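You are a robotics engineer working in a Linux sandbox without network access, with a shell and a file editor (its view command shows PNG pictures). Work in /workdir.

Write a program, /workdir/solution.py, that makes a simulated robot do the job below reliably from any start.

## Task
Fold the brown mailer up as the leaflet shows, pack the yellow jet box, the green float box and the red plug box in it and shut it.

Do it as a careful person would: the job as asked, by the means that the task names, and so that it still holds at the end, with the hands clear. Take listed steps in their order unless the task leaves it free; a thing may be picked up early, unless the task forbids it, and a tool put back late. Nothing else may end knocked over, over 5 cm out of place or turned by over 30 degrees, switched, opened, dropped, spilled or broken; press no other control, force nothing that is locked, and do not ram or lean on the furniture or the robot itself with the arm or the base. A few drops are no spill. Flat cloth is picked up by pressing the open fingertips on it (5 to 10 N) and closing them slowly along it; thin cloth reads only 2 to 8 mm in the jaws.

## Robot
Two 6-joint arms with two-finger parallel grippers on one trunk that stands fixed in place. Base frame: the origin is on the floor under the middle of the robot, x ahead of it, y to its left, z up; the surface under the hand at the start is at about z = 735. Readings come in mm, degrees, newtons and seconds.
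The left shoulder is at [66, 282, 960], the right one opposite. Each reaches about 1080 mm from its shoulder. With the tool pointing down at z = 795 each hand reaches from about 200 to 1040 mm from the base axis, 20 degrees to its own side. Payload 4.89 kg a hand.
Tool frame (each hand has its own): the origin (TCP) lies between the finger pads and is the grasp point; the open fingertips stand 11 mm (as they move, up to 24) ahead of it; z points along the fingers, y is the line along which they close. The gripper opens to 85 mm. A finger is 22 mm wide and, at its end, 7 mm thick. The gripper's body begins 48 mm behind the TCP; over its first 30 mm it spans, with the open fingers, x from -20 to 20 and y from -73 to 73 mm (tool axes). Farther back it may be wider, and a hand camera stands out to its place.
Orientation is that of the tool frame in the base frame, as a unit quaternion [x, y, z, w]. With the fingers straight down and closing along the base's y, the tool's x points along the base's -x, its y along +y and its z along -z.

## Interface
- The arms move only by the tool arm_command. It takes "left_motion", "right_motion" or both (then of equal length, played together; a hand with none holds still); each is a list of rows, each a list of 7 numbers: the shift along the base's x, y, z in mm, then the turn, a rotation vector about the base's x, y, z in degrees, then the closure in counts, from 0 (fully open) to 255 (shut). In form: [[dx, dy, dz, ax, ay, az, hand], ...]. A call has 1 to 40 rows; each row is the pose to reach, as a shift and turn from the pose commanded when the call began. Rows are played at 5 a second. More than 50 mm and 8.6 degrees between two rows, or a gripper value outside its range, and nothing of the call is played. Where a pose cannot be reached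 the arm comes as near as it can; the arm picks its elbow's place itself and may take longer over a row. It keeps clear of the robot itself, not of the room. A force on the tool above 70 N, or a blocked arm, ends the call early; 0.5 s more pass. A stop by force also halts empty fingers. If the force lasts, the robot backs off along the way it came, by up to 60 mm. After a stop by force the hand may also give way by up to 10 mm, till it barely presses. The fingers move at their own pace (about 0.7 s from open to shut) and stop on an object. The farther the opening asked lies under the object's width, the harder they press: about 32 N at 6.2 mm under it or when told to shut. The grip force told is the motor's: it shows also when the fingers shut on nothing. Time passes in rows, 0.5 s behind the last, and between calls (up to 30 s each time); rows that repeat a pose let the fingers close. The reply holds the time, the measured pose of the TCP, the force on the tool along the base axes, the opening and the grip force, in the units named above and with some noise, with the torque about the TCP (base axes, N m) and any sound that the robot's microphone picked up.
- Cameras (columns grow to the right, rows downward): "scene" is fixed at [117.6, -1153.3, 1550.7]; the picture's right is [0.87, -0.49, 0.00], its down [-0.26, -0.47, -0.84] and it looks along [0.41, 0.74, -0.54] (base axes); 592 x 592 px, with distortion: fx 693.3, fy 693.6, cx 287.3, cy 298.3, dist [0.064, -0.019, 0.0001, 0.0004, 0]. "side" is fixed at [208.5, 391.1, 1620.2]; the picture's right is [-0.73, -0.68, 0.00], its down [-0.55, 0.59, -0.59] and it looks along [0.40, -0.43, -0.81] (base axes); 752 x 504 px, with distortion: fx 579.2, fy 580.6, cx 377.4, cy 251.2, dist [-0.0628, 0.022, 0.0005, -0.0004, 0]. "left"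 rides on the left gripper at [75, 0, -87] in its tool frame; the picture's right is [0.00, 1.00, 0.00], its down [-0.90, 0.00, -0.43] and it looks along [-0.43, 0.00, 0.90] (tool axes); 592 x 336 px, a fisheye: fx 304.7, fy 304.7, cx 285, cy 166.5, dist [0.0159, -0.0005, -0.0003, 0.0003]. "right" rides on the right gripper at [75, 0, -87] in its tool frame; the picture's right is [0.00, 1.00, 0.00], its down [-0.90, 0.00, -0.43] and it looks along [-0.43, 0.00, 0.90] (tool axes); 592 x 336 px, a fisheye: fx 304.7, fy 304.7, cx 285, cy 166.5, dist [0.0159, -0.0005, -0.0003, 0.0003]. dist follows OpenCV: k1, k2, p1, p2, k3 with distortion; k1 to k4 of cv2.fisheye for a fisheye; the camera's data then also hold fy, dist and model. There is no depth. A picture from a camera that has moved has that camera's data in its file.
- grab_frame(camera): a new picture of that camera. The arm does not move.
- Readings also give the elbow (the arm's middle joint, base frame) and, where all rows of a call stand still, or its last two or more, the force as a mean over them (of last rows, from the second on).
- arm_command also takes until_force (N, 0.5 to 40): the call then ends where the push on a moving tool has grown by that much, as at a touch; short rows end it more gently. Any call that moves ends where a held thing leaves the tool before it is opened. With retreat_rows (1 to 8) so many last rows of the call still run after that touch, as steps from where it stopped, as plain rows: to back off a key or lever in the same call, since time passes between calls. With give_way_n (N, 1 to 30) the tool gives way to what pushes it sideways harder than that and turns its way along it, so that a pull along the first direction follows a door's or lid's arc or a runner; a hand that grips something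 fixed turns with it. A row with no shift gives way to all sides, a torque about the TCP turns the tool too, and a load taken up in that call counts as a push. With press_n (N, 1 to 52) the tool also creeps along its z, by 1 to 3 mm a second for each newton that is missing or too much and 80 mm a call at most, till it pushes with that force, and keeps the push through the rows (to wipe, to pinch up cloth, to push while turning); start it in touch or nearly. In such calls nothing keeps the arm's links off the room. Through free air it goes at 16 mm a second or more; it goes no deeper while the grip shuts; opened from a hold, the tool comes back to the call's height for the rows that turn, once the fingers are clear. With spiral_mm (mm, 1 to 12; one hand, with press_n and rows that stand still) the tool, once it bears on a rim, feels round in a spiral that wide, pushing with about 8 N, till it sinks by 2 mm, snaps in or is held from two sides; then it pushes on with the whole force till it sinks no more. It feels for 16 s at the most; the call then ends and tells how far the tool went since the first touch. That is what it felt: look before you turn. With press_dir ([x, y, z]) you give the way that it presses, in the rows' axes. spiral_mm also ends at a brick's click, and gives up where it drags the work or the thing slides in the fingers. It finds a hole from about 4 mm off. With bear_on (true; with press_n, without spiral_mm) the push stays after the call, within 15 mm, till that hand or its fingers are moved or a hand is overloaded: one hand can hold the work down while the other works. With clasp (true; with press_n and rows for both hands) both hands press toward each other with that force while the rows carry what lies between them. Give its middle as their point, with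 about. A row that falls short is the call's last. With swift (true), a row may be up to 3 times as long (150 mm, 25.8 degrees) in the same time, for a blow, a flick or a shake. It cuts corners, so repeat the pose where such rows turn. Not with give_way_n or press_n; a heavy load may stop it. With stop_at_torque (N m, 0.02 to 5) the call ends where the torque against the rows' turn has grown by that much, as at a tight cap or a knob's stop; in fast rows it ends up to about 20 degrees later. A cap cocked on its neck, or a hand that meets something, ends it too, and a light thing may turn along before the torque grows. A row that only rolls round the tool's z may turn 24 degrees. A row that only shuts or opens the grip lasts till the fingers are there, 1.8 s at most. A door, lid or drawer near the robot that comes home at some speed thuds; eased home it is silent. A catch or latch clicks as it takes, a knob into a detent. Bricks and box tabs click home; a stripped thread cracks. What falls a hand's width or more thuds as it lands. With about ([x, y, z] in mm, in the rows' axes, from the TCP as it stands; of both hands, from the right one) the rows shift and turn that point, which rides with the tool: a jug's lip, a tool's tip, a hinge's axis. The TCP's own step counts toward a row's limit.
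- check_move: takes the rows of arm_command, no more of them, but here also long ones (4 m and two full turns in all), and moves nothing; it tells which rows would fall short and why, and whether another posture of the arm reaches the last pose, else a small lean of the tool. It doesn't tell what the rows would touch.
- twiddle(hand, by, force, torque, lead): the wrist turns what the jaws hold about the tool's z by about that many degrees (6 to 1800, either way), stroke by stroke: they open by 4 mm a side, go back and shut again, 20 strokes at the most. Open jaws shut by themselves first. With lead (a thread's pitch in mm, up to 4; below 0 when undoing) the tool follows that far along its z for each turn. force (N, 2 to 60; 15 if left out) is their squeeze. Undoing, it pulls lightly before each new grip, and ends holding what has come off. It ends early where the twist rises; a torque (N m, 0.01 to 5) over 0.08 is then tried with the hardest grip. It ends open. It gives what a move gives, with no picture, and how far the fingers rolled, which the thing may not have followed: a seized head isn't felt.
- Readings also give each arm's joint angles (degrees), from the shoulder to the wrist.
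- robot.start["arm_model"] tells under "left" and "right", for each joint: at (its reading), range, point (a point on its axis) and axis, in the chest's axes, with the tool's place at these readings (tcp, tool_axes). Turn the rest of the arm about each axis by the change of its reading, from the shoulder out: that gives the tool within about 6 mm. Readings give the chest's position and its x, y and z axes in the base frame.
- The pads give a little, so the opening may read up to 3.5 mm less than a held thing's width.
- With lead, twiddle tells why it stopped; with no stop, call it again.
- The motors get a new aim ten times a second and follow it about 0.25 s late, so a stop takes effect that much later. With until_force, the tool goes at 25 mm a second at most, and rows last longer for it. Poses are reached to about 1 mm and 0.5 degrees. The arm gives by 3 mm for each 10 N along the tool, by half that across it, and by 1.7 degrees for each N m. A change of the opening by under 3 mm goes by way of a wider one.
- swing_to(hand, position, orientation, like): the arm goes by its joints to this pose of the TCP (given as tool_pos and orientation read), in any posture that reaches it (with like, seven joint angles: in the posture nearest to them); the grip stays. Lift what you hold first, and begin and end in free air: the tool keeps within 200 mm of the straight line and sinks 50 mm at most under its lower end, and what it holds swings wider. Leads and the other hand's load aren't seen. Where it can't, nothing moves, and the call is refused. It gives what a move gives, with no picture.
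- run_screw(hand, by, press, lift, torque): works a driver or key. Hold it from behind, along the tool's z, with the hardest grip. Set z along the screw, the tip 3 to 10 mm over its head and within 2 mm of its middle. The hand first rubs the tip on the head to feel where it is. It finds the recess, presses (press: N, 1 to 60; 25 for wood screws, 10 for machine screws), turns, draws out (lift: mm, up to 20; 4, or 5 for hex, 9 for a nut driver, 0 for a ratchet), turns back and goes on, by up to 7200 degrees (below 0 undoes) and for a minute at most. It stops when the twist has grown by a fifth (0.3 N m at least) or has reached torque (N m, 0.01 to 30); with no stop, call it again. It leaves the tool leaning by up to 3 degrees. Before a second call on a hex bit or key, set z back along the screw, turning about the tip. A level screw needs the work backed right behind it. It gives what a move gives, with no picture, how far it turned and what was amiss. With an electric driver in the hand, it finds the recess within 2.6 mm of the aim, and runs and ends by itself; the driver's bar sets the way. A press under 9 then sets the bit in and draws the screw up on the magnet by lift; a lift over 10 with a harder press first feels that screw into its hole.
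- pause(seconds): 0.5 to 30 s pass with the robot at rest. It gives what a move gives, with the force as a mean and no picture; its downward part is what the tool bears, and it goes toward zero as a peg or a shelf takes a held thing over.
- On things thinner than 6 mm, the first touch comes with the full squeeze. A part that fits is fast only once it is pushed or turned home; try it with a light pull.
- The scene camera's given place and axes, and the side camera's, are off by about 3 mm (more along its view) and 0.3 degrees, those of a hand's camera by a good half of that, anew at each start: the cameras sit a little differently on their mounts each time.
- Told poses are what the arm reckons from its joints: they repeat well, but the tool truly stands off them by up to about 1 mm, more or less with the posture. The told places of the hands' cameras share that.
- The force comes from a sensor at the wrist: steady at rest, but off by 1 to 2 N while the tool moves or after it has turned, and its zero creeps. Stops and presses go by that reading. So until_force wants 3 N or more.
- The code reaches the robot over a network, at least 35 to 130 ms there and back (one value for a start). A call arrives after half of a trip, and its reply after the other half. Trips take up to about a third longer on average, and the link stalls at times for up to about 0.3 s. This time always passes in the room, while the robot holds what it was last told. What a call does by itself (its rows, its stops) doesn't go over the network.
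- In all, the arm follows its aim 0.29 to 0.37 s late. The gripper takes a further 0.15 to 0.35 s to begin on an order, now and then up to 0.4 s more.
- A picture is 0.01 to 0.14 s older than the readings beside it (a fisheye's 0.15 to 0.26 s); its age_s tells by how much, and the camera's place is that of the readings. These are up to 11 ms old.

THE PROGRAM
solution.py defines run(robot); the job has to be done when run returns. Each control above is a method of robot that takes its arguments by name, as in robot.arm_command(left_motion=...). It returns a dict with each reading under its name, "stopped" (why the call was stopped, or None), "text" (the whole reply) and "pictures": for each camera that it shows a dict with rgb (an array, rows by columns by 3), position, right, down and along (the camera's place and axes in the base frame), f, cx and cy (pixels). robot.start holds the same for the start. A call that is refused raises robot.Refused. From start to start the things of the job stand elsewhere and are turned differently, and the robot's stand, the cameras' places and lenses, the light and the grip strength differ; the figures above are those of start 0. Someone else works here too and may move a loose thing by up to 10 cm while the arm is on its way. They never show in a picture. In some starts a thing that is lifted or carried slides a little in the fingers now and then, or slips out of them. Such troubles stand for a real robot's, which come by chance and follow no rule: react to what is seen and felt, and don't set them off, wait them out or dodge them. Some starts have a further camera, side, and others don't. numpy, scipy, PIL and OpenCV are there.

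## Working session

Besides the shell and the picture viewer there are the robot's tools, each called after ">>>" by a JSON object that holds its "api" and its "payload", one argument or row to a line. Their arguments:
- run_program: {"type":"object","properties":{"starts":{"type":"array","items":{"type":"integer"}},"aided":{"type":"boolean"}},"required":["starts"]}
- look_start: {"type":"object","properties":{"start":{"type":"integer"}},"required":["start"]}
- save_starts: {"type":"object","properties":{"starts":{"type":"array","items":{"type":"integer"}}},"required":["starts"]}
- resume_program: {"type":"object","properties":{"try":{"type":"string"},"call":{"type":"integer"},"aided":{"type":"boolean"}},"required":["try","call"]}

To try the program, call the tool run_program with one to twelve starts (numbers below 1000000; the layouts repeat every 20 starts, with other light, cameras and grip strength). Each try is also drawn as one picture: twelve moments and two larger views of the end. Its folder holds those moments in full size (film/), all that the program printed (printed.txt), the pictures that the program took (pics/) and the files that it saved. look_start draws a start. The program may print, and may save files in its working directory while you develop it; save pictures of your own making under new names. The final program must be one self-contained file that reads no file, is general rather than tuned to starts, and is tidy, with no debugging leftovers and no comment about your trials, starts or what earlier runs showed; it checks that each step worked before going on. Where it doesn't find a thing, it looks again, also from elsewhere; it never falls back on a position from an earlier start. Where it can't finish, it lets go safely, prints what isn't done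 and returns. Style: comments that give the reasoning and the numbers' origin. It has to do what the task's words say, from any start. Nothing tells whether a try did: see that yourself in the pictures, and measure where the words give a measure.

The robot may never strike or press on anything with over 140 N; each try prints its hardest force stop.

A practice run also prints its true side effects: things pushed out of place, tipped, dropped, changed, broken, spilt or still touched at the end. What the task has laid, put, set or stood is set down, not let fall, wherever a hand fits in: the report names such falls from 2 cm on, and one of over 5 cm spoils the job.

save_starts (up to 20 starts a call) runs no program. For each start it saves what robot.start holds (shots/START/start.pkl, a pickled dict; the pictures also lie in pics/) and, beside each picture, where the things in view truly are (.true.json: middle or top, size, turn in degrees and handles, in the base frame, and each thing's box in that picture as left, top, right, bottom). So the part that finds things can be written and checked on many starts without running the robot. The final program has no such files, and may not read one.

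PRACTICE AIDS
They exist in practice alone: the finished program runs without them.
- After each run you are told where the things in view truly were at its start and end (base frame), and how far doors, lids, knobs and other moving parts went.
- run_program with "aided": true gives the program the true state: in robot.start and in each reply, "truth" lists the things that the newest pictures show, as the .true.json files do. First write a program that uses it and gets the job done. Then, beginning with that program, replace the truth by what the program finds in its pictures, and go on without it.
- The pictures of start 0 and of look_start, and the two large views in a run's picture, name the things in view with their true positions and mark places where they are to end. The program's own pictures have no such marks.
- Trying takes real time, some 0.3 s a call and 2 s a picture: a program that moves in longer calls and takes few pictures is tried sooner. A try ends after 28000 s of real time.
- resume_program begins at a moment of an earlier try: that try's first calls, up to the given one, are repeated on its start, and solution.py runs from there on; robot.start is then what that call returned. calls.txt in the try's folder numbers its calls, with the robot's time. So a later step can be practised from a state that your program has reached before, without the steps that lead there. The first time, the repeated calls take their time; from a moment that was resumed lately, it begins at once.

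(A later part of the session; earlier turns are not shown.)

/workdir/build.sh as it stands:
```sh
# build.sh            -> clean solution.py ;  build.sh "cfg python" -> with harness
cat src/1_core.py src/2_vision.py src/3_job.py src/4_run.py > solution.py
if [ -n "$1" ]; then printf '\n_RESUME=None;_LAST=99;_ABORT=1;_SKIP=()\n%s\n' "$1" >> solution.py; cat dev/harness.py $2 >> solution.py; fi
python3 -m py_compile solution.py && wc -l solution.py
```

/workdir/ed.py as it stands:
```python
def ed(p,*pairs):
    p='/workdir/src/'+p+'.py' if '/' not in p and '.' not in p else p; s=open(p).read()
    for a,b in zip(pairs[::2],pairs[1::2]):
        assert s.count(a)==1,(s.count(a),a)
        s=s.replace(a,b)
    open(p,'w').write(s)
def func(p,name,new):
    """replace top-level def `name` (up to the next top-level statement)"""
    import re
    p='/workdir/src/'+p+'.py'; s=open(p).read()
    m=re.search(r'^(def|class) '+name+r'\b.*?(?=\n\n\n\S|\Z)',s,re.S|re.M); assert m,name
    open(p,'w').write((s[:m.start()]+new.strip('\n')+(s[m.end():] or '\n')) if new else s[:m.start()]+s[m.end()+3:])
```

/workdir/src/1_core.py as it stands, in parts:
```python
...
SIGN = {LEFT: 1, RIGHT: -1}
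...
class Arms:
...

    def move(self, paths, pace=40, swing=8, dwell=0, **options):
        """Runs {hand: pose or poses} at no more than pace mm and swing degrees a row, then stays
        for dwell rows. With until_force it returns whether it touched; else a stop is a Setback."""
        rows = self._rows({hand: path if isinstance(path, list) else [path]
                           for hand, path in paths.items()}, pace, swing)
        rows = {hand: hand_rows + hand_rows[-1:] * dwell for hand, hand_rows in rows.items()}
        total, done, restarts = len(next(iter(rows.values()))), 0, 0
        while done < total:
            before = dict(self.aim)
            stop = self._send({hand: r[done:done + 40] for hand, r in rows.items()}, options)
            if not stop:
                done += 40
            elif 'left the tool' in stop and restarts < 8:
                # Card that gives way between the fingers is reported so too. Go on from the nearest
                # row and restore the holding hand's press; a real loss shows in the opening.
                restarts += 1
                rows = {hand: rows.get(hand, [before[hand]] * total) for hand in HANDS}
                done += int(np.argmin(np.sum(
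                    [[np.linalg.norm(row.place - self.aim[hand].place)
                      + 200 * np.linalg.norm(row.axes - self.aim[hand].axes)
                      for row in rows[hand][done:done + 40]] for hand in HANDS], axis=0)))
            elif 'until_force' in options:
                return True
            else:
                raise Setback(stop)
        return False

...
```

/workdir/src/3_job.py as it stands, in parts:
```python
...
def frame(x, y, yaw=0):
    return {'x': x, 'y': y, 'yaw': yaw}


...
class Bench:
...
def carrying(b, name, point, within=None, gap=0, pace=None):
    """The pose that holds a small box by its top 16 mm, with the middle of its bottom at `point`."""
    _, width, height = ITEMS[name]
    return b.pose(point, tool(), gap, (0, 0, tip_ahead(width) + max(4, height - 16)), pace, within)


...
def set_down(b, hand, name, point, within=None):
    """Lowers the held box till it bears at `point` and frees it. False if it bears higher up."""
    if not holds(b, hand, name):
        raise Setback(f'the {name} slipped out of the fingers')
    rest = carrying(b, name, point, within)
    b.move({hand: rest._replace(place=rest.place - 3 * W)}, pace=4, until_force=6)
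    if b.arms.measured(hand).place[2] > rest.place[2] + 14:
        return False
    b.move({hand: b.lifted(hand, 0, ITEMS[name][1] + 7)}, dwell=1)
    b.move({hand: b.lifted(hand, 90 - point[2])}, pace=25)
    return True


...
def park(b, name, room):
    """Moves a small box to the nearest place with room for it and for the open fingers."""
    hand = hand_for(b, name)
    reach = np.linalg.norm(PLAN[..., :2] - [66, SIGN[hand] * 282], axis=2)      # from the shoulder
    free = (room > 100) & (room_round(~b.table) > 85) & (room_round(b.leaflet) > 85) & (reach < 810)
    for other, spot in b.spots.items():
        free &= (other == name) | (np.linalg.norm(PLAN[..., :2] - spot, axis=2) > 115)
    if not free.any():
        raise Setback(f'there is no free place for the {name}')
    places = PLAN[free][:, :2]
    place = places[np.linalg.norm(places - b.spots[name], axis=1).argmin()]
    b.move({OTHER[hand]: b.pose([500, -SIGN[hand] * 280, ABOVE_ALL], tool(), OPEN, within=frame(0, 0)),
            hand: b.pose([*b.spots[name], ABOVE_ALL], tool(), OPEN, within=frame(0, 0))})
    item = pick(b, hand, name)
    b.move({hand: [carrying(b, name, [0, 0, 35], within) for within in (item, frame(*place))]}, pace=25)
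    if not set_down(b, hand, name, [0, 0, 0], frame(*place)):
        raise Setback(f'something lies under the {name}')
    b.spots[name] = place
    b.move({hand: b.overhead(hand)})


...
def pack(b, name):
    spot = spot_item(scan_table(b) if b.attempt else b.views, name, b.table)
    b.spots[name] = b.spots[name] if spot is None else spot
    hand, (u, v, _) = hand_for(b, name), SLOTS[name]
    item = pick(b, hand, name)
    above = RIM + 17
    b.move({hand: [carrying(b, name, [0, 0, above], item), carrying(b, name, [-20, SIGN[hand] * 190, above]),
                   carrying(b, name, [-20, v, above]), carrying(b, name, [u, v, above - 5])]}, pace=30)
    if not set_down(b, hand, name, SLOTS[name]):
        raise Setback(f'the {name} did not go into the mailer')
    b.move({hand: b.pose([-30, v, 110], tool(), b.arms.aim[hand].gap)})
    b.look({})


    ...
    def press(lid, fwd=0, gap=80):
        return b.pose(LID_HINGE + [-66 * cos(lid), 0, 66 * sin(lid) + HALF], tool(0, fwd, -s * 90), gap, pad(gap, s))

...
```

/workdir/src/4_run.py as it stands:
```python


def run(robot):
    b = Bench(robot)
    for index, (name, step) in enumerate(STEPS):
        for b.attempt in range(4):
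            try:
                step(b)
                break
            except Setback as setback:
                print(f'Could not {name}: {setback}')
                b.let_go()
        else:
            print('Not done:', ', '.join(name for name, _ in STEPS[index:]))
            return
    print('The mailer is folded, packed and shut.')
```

>>> {"api": "run_program", "payload": {
  "starts": [0,7,5,2],
  "aided": true
}}

```text
start 0: the program ran to its end; ended at 196 s after 96 calls; force stops 0; side effects: none; picture: runs/029_start0/film.png
truly, at the start (base frame, mm): brown mailer middle [636.0, -62.0, 736.0], turned -79.0 degrees; yellow jet box middle [610.0, 318.0, 743.0], turned 139.0 degrees; brown mailer inside top [640.0, -62.0, 738.0], turned -79.0 degrees; green float box middle [765.0, 219.0, 747.0], turned -18.0 degrees; red plug box middle [721.0, -391.0, 746.0], turned 62.0 degrees; brown mailer right inner wall middle [671.0, -251.0, 736.0], turned to 0.0 degrees (shut 90.0, open 0.0); brown mailer right wall top middle [664.0, -217.0, 736.0], turned to 0.0 degrees (shut 90.0, open 0.0); brown mailer right outer wall middle [658.0, -181.0, 736.0], turned to -0.0 degrees (shut 90.0, open 0.0); brown mailer right front ear middle [572.0, -185.0, 736.0], turned to -0.0 degrees (shut 90.0, open 0.0); brown mailer right back ear middle [739.0, -154.0, 736.0], turned to 0.0 degrees (shut 90.0, open 0.0); brown mailer front wall middle [551.0, -78.0, 736.0], turned to 0.0 degrees (shut 90.0, open 0.0); brown mailer right lid wing middle [823.0, -130.0, 736.0], turned to 0.0 degrees (shut 90.0, open 0.0); brown mailer left inner wall middle [601.0, 127.0, 736.0], turned to 0.0 degrees (shut 90.0, open 0.0); brown mailer back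 wall middle [721.0, -46.0, 736.0], turned to -0.0 degrees (shut 90.0, open 0.0); mailer leaflet middle [903.0, -438.0, 868.0], turned -84.0 degrees; brown mailer left wall top middle [607.0, 92.0, 736.0], turned to 0.0 degrees (shut 90.0, open 0.0)
truly, at the end (base frame, mm): brown mailer middle [606.0, -2.0, 737.0], turned -91.0 degrees; yellow jet box middle [610.0, 374.0, 743.0], turned 180.0 degrees; brown mailer inside top [610.0, -2.0, 738.0], turned -91.0 degrees; green float box middle [762.0, 279.0, 747.0], turned 1.0 degrees; red plug box middle [721.0, -391.0, 746.0], turned 62.0 degrees; brown mailer right lid wing middle [654.0, -103.0, 854.0], turned to 0.0 degrees (shut 90.0, open 0.0); brown mailer left lid wing middle [657.0, 99.0, 854.0], turned to 0.0 degrees (shut 90.0, open 0.0); brown mailer right inner wall middle [604.0, -194.0, 737.0], turned to 0.8 degrees (shut 90.0, open 0.0); brown mailer left front ear middle [541.0, 104.0, 768.0], turned to -35.3 degrees (shut 90.0, open 0.0); brown mailer left inner wall middle [609.0, 190.0, 737.0], turned to -0.0 degrees (shut 90.0, open 0.0); brown mailer right front ear middle [538.0, -105.0, 768.0], turned to -35.3 degrees (shut 90.0, open 0.0); brown mailer tuck flap middle [646.0, -2.0, 934.0], turned to 11.0 degrees (shut 90.0, open 0.0); brown mailer right wall top middle [605.0, -158.0, 737.0], turned to -0.8 degrees (shut 90.0, open 0.0); brown mailer left wall top middle [608.0, 155.0, 737.0], turned to 0.0 degrees (shut 90.0, open 0.0); brown mailer right back ear middle [671.0, -107.0, 768.0], turned to -34.2 degrees (shut 90.0, open 0.0); brown mailer left back ear middle [674.0, 102.0, 768.0], turned to -34.2 degrees (shut 90.0, open 0.0)
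truly, parts that move: brown mailer right inner wall turns from 90 (shut) to 0 (open) degrees: 0 at the start, 0 to 1 on the way, 0.8 at the end; brown mailer right wall top turns from 90 (shut) to 0 (open) degrees: 0 at the start, -0.9 to 0 on the way, -0.8 at the end; brown mailer right outer wall turns from 90 (shut) to 0 (open) degrees: -0 at the start, -0 to 0.1 on the way, -0 at the end; brown mailer right front ear turns from 90 (shut) to 0 (open) degrees: -0 at the start, -73 to -0 on the way, -35.3 at the end; brown mailer right back ear turns from 90 (shut) to 0 (open) degrees: 0 at the start, -71.8 to 0.1 on the way, -34.2 at the end; brown mailer front wall turns from 90 (shut) to 0 (open) degrees: 0 at the start, 0 to 161.5 on the way, 91.5 at the end; brown mailer right lid wing turns from 90 (shut) to 0 (open) degrees: 0 at the start, 0 to 0 on the way, 0 at the end; brown mailer left inner wall turns from 90 (shut) to 0 (open) degrees: 0 at the start, 0 to 0 on the way, -0 at the end

start 7: the program ran to its end; ended at 49 s after 31 calls; force stops 0; side effects: none; picture: runs/029_start7/film.png
truly, at the start (base frame, mm): brown mailer middle [640.0, -17.0, 736.0], turned 141.0 degrees; yellow jet box middle [795.0, 95.0, 743.0], turned -68.0 degrees; brown mailer inside top [638.0, -20.0, 738.0], turned 141.0 degrees; green float box middle [558.0, 214.0, 747.0], turned -175.0 degrees; red plug box middle [554.0, -410.0, 746.0], turned -62.0 degrees; mailer leaflet middle [833.0, -444.0, 868.0], turned -88.0 degrees; brown mailer right inner wall middle [490.0, 103.0, 736.0], turned to 0.0 degrees (shut 90.0, open 0.0); brown mailer right wall top middle [518.0, 81.0, 736.0], turned to 0.0 degrees (shut 90.0, open 0.0);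 brown mailer right front ear middle [609.0, 118.0, 736.0], turned to -0.0 degrees (shut 90.0, open 0.0); brown mailer right outer wall middle [546.0, 59.0, 736.0], turned to -0.0 degrees (shut 90.0, open 0.0); brown mailer left lid wing middle [611.0, -214.0, 736.0], turned to 0.0 degrees (shut 90.0, open 0.0); brown mailer left back ear middle [671.0, -151.0, 736.0], turned to 0.0 degrees (shut 90.0, open 0.0); brown mailer right back ear middle [502.0, -15.0, 736.0], turned to 0.0 degrees (shut 90.0, open 0.0); brown mailer front wall middle [694.0, 50.0, 736.0], turned to 0.0 degrees (shut 90.0, open 0.0); brown mailer tuck flap middle [482.0, -214.0, 736.0], turned to -0.0 degrees (shut 90.0, open 0.0); brown mailer left inner wall middle [790.0, -137.0, 736.0], turned to 0.0 degrees (shut 90.0, open 0.0)
truly, at the end (base frame, mm): brown mailer middle [640.0, -17.0, 736.0], turned 141.0 degrees; yellow jet box middle [862.0, 320.0, 743.0], turned 0.0 degrees; brown mailer inside top [638.0, -20.0, 738.0], turned 141.0 degrees; green float box middle [572.0, 342.0, 747.0], turned -180.0 degrees; red plug box middle [554.0, -410.0, 746.0], turned -62.0 degrees; brown mailer right front ear middle [609.0, 118.0, 736.0], turned to -0.0 degrees (shut 90.0, open 0.0); brown mailer right inner wall middle [490.0, 103.0, 736.0], turned to 0.0 degrees (shut 90.0, open 0.0); brown mailer right wall top middle [518.0, 81.0, 736.0], turned to 0.0 degrees (shut 90.0, open 0.0); brown mailer right outer wall middle [546.0, 59.0, 736.0], turned to -0.0 degrees (shut 90.0, open 0.0); brown mailer tuck flap middle [482.0, -214.0, 736.0], turned to -0.0 degrees (shut 90.0, open 0.0); brown mailer front wall middle [694.0, 50.0, 736.0], turned to 0.0 degrees (shut 90.0, open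 0.0); brown mailer left lid wing middle [611.0, -214.0, 736.0], turned to 0.0 degrees (shut 90.0, open 0.0); brown mailer lid middle [533.0, -151.0, 736.0], turned to -0.0 degrees (shut 90.0, open 0.0); brown mailer right lid wing middle [454.0, -87.0, 736.0], turned to 0.0 degrees (shut 90.0, open 0.0); brown mailer back wall middle [586.0, -84.0, 736.0], turned to -0.0 degrees (shut 90.0, open 0.0); brown mailer left back ear middle [671.0, -151.0, 736.0], turned to 0.0 degrees (shut 90.0, open 0.0)
truly, parts that move: brown mailer right inner wall turns from 90 (shut) to 0 (open) degrees: 0 at the start, 0 to 0 on the way, 0 at the end; brown mailer right wall top turns from 90 (shut) to 0 (open) degrees: 0 at the start, 0 to 0 on the way, 0 at the end; brown mailer right front ear turns from 90 (shut) to 0 (open) degrees: -0 at the start, -0 to -0 on the way, -0 at the end; brown mailer right outer wall turns from 90 (shut) to 0 (open) degrees: -0 at the start, -0 to -0 on the way, -0 at the end; brown mailer left lid wing turns from 90 (shut) to 0 (open) degrees: 0 at the start, 0 to 0 on the way, 0 at the end; brown mailer left back ear turns from 90 (shut) to 0 (open) degrees: 0 at the start, 0 to 0 on the way, 0 at the end; brown mailer right back ear turns from 90 (shut) to 0 (open) degrees: 0 at the start, 0 to 0 on the way, 0 at the end; brown mailer front wall turns from 90 (shut) to 0 (open) degrees: 0 at the start, 0 to 0 on the way, 0 at the end
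ABORT lay the blank ready the green float box slipped out of the fingers

start 5: the program ran to its end; ended at 210 s after 102 calls; force stops 0; side effects: none; picture: runs/029_start5/film.png
truly, at the start (base frame, mm): brown mailer middle [621.0, 161.0, 736.0], turned -134.0 degrees; yellow jet box middle [486.0, 317.0, 743.0], turned -45.0 degrees; brown mailer inside top [624.0, 158.0, 738.0], turned -134.0 degrees; green float box middle [640.0, 396.0, 747.0], turned -118.0 degrees; red plug box middle [552.0, -269.0, 746.0], turned 122.0 degrees; brown mailer left front ear middle [637.0, 298.0, 736.0], turned to -0.0 degrees (shut 90.0, open 0.0); brown mailer right back ear middle [606.0, 23.0, 736.0], turned to 0.0 degrees (shut 90.0, open 0.0); brown mailer front wall middle [560.0, 221.0, 736.0], turned to 0.0 degrees (shut 90.0, open 0.0); brown mailer right inner wall middle [487.0, 23.0, 736.0], turned to 0.0 degrees (shut 90.0, open 0.0); brown mailer right lid wing middle [673.0, -32.0, 736.0], turned to 0.0 degrees (shut 90.0, open 0.0); brown mailer right wall top middle [511.0, 49.0, 736.0], turned to 0.0 degrees (shut 90.0, open 0.0); brown mailer left wall top middle [731.0, 272.0, 736.0], turned to 0.0 degrees (shut 90.0, open 0.0); brown mailer right outer wall middle [537.0, 74.0, 736.0], turned to -0.0 degrees (shut 90.0, open 0.0); brown mailer left inner wall middle [756.0, 298.0, 736.0], turned to 0.0 degrees (shut 90.0, open 0.0); brown mailer left outer wall middle [706.0, 247.0, 736.0], turned to -0.0 degrees (shut 90.0, open 0.0); mailer leaflet middle [741.0, -347.0, 868.0], turned -89.0 degrees
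truly, at the end (base frame, mm): brown mailer middle [486.0, 97.0, 737.0], turned -91.0 degrees; yellow jet box middle [490.0, 460.0, 743.0], turned 0.0 degrees; brown mailer inside top [490.0, 97.0, 738.0], turned -91.0 degrees; green float box middle [642.0, 450.0, 747.0], turned -179.0 degrees; red plug box middle [552.0, -269.0, 746.0], turned 122.0 degrees; brown mailer left lid wing middle [536.0, 197.0, 854.0], turned to 0.1 degrees (shut 90.0, open 0.0); brown mailer right lid wing middle [533.0, -5.0, 854.0], turned to 0.1 degrees (shut 90.0, open 0.0); brown mailer left inner wall middle [489.0, 289.0, 737.0], turned to 0.8 degrees (shut 90.0, open 0.0); brown mailer tuck flap middle [524.0, 96.0, 934.0], turned to 11.2 degrees (shut 90.0, open 0.0); brown mailer right front ear middle [417.0, -6.0, 768.0], turned to -34.4 degrees (shut 90.0, open 0.0); brown mailer right inner wall middle [483.0, -95.0, 737.0], turned to 0.8 degrees (shut 90.0, open 0.0); brown mailer left front ear middle [421.0, 203.0, 768.0], turned to -34.4 degrees (shut 90.0, open 0.0); brown mailer left wall top middle [489.0, 254.0, 737.0], turned to -0.8 degrees (shut 90.0, open 0.0); brown mailer right wall top middle [483.0, -60.0, 737.0], turned to -0.8 degrees (shut 90.0, open 0.0); brown mailer left back ear middle [554.0, 200.0, 768.0], turned to -35.7 degrees (shut 90.0, open 0.0); brown mailer right back ear middle [551.0, -9.0, 768.0], turned to -35.7 degrees (shut 90.0, open 0.0)
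truly, parts that move: brown mailer left front ear turns from 90 (shut) to 0 (open) degrees: -0 at the start, -71.8 to -0 on the way, -34.4 at the end; brown mailer right back ear turns from 90 (shut) to 0 (open) degrees: 0 at the start, -74.1 to 0 on the way, -35.7 at the end; brown mailer front wall turns from 90 (shut) to 0 (open) degrees: 0 at the start, 0 to 161.1 on the way, 91.2 at the end; brown mailer right inner wall turns from 90 (shut) to 0 (open) degrees: 0 at the start, 0 to 1 on the way, 0.8 at the end; brown mailer right lid wing turns from 90 (shut) to 0 (open) degrees: 0 at the start, 0 to 0.1 on the way, 0.1 at the end; brown mailer right wall top turns from 90 (shut) to 0 (open) degrees: 0 at the start, -0.9 to 0.1 on the way, -0.8 at the end; brown mailer left wall top turns from 90 (shut) to 0 (open) degrees: 0 at the start, -1 to 0 on the way, -0.8 at the end; brown mailer right outer wall turns from 90 (shut) to 0 (open) degrees: -0 at the start, -0 to 0.2 on the way, 0.2 at the end

start 2: the program ran to its end; ended at 198 s after 96 calls; force stops 0; side effects: none; picture: runs/029_start2/film.png
truly, at the start (base frame, mm): brown mailer middle [700.0, 43.0, 736.0], turned -98.0 degrees; yellow jet box middle [862.0, 292.0, 743.0], turned 70.0 degrees; brown mailer inside top [704.0, 43.0, 738.0], turned -98.0 degrees; green float box middle [699.0, 459.0, 747.0], turned -29.0 degrees; red plug box middle [716.0, -252.0, 746.0], turned 12.0 degrees; brown mailer right front ear middle [601.0, -53.0, 736.0], turned to -0.0 degrees (shut 90.0, open 0.0); brown mailer right inner wall middle [674.0, -147.0, 736.0], turned to 0.0 degrees (shut 90.0, open 0.0); brown mailer left front ear middle [631.0, 162.0, 736.0], turned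 to -0.0 degrees (shut 90.0, open 0.0); brown mailer right wall top middle [679.0, -112.0, 736.0], turned to 0.0 degrees (shut 90.0, open 0.0); brown mailer left inner wall middle [726.0, 233.0, 736.0], turned to 0.0 degrees (shut 90.0, open 0.0); brown mailer right outer wall middle [684.0, -77.0, 736.0], turned to -0.0 degrees (shut 90.0, open 0.0); brown mailer left wall top middle [722.0, 198.0, 736.0], turned to 0.0 degrees (shut 90.0, open 0.0); brown mailer left outer wall middle [717.0, 163.0, 736.0], turned to -0.0 degrees (shut 90.0, open 0.0); brown mailer front wall middle [615.0, 55.0, 736.0], turned to 0.0 degrees (shut 90.0, open 0.0); brown mailer right back ear middle [770.0, -76.0, 736.0], turned to 0.0 degrees (shut 90.0, open 0.0); brown mailer left back ear middle [799.0, 139.0, 736.0], turned to 0.0 degrees (shut 90.0, open 0.0)
truly, at the end (base frame, mm): brown mailer middle [649.0, 101.0, 737.0], turned -89.0 degrees; yellow jet box middle [854.0, 379.0, 743.0], turned 0.0 degrees; brown mailer inside top [653.0, 101.0, 738.0], turned -89.0 degrees; green float box middle [699.0, 459.0, 747.0], turned -29.0 degrees; red plug box middle [727.0, -285.0, 746.0], turned 0.0 degrees; brown mailer left lid wing middle [696.0, 203.0, 854.0], turned to 0.0 degrees (shut 90.0, open 0.0); brown mailer right lid wing middle [701.0, 1.0, 854.0], turned to 0.0 degrees (shut 90.0, open 0.0); brown mailer left inner wall middle [644.0, 293.0, 737.0], turned to 0.6 degrees (shut 90.0, open 0.0); brown mailer right front ear middle [585.0, -6.0, 768.0], turned to -31.5 degrees (shut 90.0, open 0.0); brown mailer tuck flap middle [690.0, 102.0, 934.0], turned to 11.4 degrees (shut 90.0, open 0.0); brown mailer right inner wall middle [654.0, -91.0, 737.0],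 turned to 0.6 degrees (shut 90.0, open 0.0); brown mailer left front ear middle [580.0, 204.0, 768.0], turned to -31.5 degrees (shut 90.0, open 0.0); brown mailer left wall top middle [645.0, 258.0, 737.0], turned to -0.6 degrees (shut 90.0, open 0.0); brown mailer right wall top middle [653.0, -56.0, 737.0], turned to -0.6 degrees (shut 90.0, open 0.0); brown mailer left back ear middle [713.0, 207.0, 768.0], turned to -34.2 degrees (shut 90.0, open 0.0); brown mailer right back ear middle [718.0, -2.0, 768.0], turned to -34.2 degrees (shut 90.0, open 0.0)
truly, parts that move: brown mailer right front ear turns from 90 (shut) to 0 (open) degrees: -0 at the start, -66.4 to -0 on the way, -31.5 at the end; brown mailer right inner wall turns from 90 (shut) to 0 (open) degrees: 0 at the start, 0 to 0.8 on the way, 0.6 at the end; brown mailer left front ear turns from 90 (shut) to 0 (open) degrees: -0 at the start, -66.4 to -0 on the way, -31.5 at the end; brown mailer right wall top turns from 90 (shut) to 0 (open) degrees: 0 at the start, -0.8 to 0 on the way, -0.6 at the end; brown mailer left inner wall turns from 90 (shut) to 0 (open) degrees: 0 at the start, 0 to 0.9 on the way, 0.6 at the end; brown mailer right outer wall turns from 90 (shut) to 0 (open) degrees: -0 at the start, -0 to 0.2 on the way, 0.2 at the end; brown mailer left wall top turns from 90 (shut) to 0 (open) degrees: 0 at the start, -0.9 to 0.1 on the way, -0.6 at the end; brown mailer left outer wall turns from 90 (shut) to 0 (open) degrees: -0 at the start, -0 to -0 on the way, -0 at the end
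```

```bash
cd /workdir; cut -c1-200 runs/029_start7/log.txt; for k in 0 5 2; do echo == $k; grep -E '^(LOOK|ITEM|MOUNT|SETB)|STOP|TXT' runs/029_start$k/log.txt | cut -c1-200; done
```

```text
STEP 0 lay the blank ready try 0 call 0 real 0
1 scan_table+2 t=1 |l[533,174,300] e[0.1,-0.6,0.3] F[0,0,-1] o85.3 |r[675,-360,299] e[0.0,-0.1,-0.7] F[0,0,0] o85.3 
2 scan_table+3 t=3 |l[700,230,370] e[0.1,-0.2,-0.0] F[0,0,0] o85.3 |r[700,-230,370] e[0.2,-0.3,-0.2] F[0,0,0] o85.3 
5 scan_table+3 t=6 |l[450,230,370] e[-0.2,-0.5,0.4] F[0,0,0] o85.3 |r[450,-230,370] e[-0.3,0.2,-0.3] F[1,0,0] o85.3 
LOOK [0, 1, 2, 3] x-3.3 y-0.6 yaw-0.0  misfit=0.026
8 park+11 t=10 |l[-191,49,299] e[0.2,0.3,-0.8] F[0,0,0] o85.3 |r[290,59,300] e[0.6,0.4,-0.4] F[0,0,0] o85.3 
9 aim_at_item+4 t=12 |l[-191,49,150] e[0.0,0.3,-0.2] F[0,0,0] o85.3 
ITEM 4 yel [2.7 0.6 0. ]
11 aim_at_item+4 t=15 |l[-189,54,60] e[0.4,0.1,-0.3] F[2,1,1] o85.3 
ITEM 5 yel [ 3.3 -2.3  1. ]
13 pick+3 t=16 |l[-187,56,37] e[0.6,0.2,0.2] F[2,1,1] o75.3 
14 pick+4 t=19 |l[-187,56,2] e[0.4,0.3,0.1] F[1,0,0] o75.3 
15 pick+6 t=21 |l[-187,56,2] e[0.4,0.2,0.2] F[0,0,0] o44.3 yel=[796,96,743,-67,0]
16 park+14 t=24 |l[-406,-35,37] e[0.3,0.1,0.3] F[-2,-1,-1] o44.3 yel=[861,320,779,0,0]
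17 set_down+5 t=27 |l[-406,-34,2] e[-0.1,0.8,3.2] F[0,0,2] o44.3 |r[290,59,300] e[0.5,0.3,-0.3] F[0,0,0] o85.3 STOP:stopped in row 10 (left hand): the force on the tool changed by as muc yel=[862,320,
18 set_down+8 t=29 |l[-406,-34,2] e[0.0,0.0,0.0] F[0,0,1] o52.4 yel=[862,320,743,0,0]
19 set_down+9 t=30 |l[-406,-35,92] e[0.6,-0.6,-0.4] F[0,0,-1] o52.4 
20 park+18 t=32 |l[-406,-35,300] e[0.1,-0.3,-0.3] F[0,0,0] o52.4 
21 park+11 t=35 |l[-117,-208,300] e[1.0,-0.6,-0.1] F[-1,0,0] o85.3 |r[289,59,300] e[-0.5,-0.2,-0.0] F[0,0,0] o85.3 
22 aim_at_item+4 t=36 |l[-118,-208,150] e[0.1,-0.6,0.3] F[0,0,0] o85.3 
ITEM 6 gre [-1.9  1.1  0. ]
24 aim_at_item+4 t=38 |l[-130,-210,60] e[0.0,-0.4,-0.4] F[0,0,0] o85.3 
ITEM 7 gre [-4.4  0.7  1. ]
26 pick+3 t=40 |l[-127,-211,40] e[0.6,0.1,0.3] F[-1,0,0] o80.5 
27 pick+4 t=42 |l[-127,-211,5] e[0.7,-0.5,0.5] F[0,0,0] o80.5 
28 pick+6 t=44 |l[-127,-211,6] e[0.7,-0.3,0.7] F[1,0,2] o49.1 gre=[558,215,747,-175,0]
29 park+14 t=48 |l[-255,-293,40] e[0.4,-0.2,0.1] F[1,0,0] o0.0 |r[289,59,300] e[-0.6,-0.1,-0.0] F[0,0,0] o85.3 STOP:stopped in row 9 (left hand): the held thing left the tool; the comman gre=[572,342,
30 park+14 t=49 |l[-255,-293,40] e[0.5,-0.1,0.1] F[1,0,0] o0.0 |r[289,59,300] e[-0.6,-0.1,-0.0] F[0,0,0] o85.3 
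SETBACK lay the blank ready the green float box slipped out of the fingers
== 0
LOOK [0, 1, 2, 3] x-0.6 y-2.5 yaw-0.4  misfit=0.022
ITEM 4 yel [-1.2 -1.3  0. ]
ITEM 5 yel [-0.9 -1.   0. ]
17 set_down+5 t=25 |l[57,437,2] e[0.7,-0.0,3.2] F[0,0,1] o44.4 |r[-173,-187,300] e[-0.2,-0.3,-0.0] F[0,0,0] o85.3 STOP:stopped in row 10 (left hand): the force on the tool changed by as muc yel=[610,3
ITEM 6 gre [-1.4 -1.9  1. ]
ITEM 7 gre [-2.  -1.8  1. ]
30 set_down+5 t=47 |l[185,315,5] e[-0.6,-0.2,3.3] F[0,1,1] o49.1 |r[-173,-187,300] e[-0.1,-0.1,-0.1] F[0,0,0] o85.3 STOP:stopped in row 10 (left hand): the force on the tool changed by as muc gre=[762
LOOK [8, 9] x-0.5 y-2.5 yaw-0.4  misfit=0.006
LOOK [10, 11] x-0.7 y-2.6 yaw+0.4  misfit=0.001
LOOK [12, 13] x-0.4 y-1.8 yaw-0.2  misfit=0.001
LOOK [14, 15, 16, 17, 18, 19] x+0.1 y+0.7 yaw-0.2  misfit=0.007
MOUNT [[np.float64(1.64), np.float64(-0.34), np.float64(2.91), np.float64(-0.16), np.float64(0.03), np.float64(-0.12)], [np.float64(1.95), np.float64(-0.69), np.float64(2.28), np.float64(-0.12), np.fl
LOOK [20, 21] x-0.2 y-0.3 yaw+0.4  misfit=0.017
LOOK [22, 23] x-0.1 y+0.1 yaw-0.1  misfit=0.019
LOOK [24, 25] x-0.5 y+0.3 yaw+0.1  misfit=0.018
LOOK [26, 27] x+0.3 y+1.1 yaw+0.4  misfit=0.020
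== 5
LOOK [0, 1, 2, 3] x-0.5 y-6.2 yaw-0.6  misfit=0.020
ITEM 4 yel [-0.3 -1.4 -1. ]
ITEM 5 yel [-0.6 -0.4  1. ]
17 set_down+5 t=25 |l[-307,125,2] e[0.1,-0.1,3.1] F[0,1,1] o44.4 |r[219,-394,300] e[0.0,0.0,-0.3] F[0,0,0] o85.1 STOP:stopped in row 10 (left hand): the force on the tool changed by as muc yel=[490,46
ITEM 6 gre [-1.7 -3.2  1. ]
ITEM 7 gre [-0.  -6.2  0. ]
30 set_down+5 t=49 |l[-197,221,5] e[-0.1,0.1,3.5] F[0,0,1] o47.6 |r[219,-394,300] e[0.0,0.0,-0.3] F[0,0,0] o85.1 STOP:stopped in row 10 (left hand): the force on the tool changed by as muc gre=[642,45
LOOK [8, 9] x-1.2 y-5.8 yaw-0.5  misfit=0.002
LOOK [10, 11] x-1.0 y-6.1 yaw+0.3  misfit=0.004
LOOK [12, 13] x-2.0 y-6.0 yaw+0.2  misfit=0.004
LOOK [14, 15] x-1.6 y-6.5 yaw-0.4  misfit=0.004
LOOK [16, 17, 18, 19, 20, 21] x+0.6 y-0.9 yaw-0.7  misfit=0.007
MOUNT [[np.float64(0.85), np.float64(0.83), np.float64(4.08), np.float64(0.07), np.float64(0.12), np.float64(0.28)], [np.float64(2.27), np.float64(0.43), np.float64(-0.22), np.float64(-0.22), np.float
LOOK [22, 23] x+0.4 y-1.1 yaw-0.5  misfit=0.019
LOOK [24, 25] x-0.1 y-1.1 yaw-0.3  misfit=0.020
LOOK [26, 27] x+0.3 y-0.3 yaw-0.3  misfit=0.017
LOOK [28, 29] x-0.0 y-0.9 yaw-0.2  misfit=0.019
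== 2
LOOK [0, 1, 2, 3] x-2.9 y-0.3 yaw-0.1  misfit=0.035
ITEM 4 red [-5.8 -0.8 -1. ]
ITEM 5 red [-7.1 -2.1  0. ]
17 set_down+5 t=24 |l[-228,207,300] e[0.3,-0.3,-0.3] F[0,0,0] o85.2 |r[69,-321,6] e[0.0,-0.1,3.1] F[0,-1,1] o22.0 STOP:stopped in row 10 (right hand): the force on the tool changed by as mu red=[727,-
ITEM 6 yel [1.3 0.3 0. ]
ITEM 7 yel [ 1.3  0.3 -1. ]
30 set_down+5 t=49 |l[109,356,2] e[-0.2,-0.3,3.1] F[1,0,1] o43.9 |r[-149,-347,300] e[0.3,0.2,-0.1] F[0,0,0] o85.2 STOP:stopped in row 10 (left hand): the force on the tool changed by as muc yel=[854,3
LOOK [8, 9] x-1.8 y+0.0 yaw+0.0  misfit=0.013
LOOK [10, 11] x-0.5 y-0.2 yaw+0.3  misfit=0.002
LOOK [12, 13] x-1.6 y-0.4 yaw-0.5  misfit=0.002
LOOK [14, 15, 16, 17, 18, 19] x-0.2 y-0.6 yaw-0.7  misfit=0.005
MOUNT [[np.float64(0.35), np.float64(-0.07), np.float64(-2.28), np.float64(0.02), np.float64(-0.09), np.float64(0.11)], [np.float64(0.2), np.float64(2.34), np.float64(-1.34), np.float64(-0.23), np.flo
LOOK [20, 21] x-0.9 y-0.7 yaw-0.5  misfit=0.016
LOOK [22, 23] x-0.6 y-0.3 yaw+0.1  misfit=0.019
LOOK [24, 25] x+0.3 y-0.5 yaw-0.7  misfit=0.020
LOOK [26, 27] x-0.1 y-1.0 yaw+0.1  misfit=0.024
```

```bash
cd /workdir; python3 - <<'EOF'
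from ed import *
ed('1_core','def move(self, paths, pace=40, swing=8, dwell=0, **options):','def move(self, paths, pace=40, swing=8, dwell=0, laden=False, **options):',
"elif 'left the tool' in stop and restarts < 8:","elif 'left the tool' in stop and not laden and restarts < 8:",
"restore the holding hand's press; a real loss shows in the opening.","restore the holding hand's press.",
"elif 'until_force' in options:","elif 'until_force' in options and 'left the tool' not in stop:")
ed('3_job',"frame(*place))]}, pace=25)","frame(*place))]}, pace=25, laden=True)",
"pace=4, until_force=6)","pace=4, laden=True, until_force=6)",
'''    b.move({hand: [carrying(b, name, [0, 0, above], item), carrying(b, name, [-20, SIGN[hand] * 190, above]),
                   carrying(b, name, [-20, v, above]), carrying(b, name, [u, v, above - 5])]}, pace=30)
''','''    b.move({hand: [carrying(b, name, [0, 0, 35], item)] + [carrying(b, name, point) for point in (
        (-10, SIGN[hand] * 195, 35), (-10, SIGN[hand] * 175, above), (-10, v, above), (u, v, above - 5))]},
        pace=30, laden=True)
''')
EOF
sh build.sh "_ABORT=3"
```

```text
1171 solution.py
```

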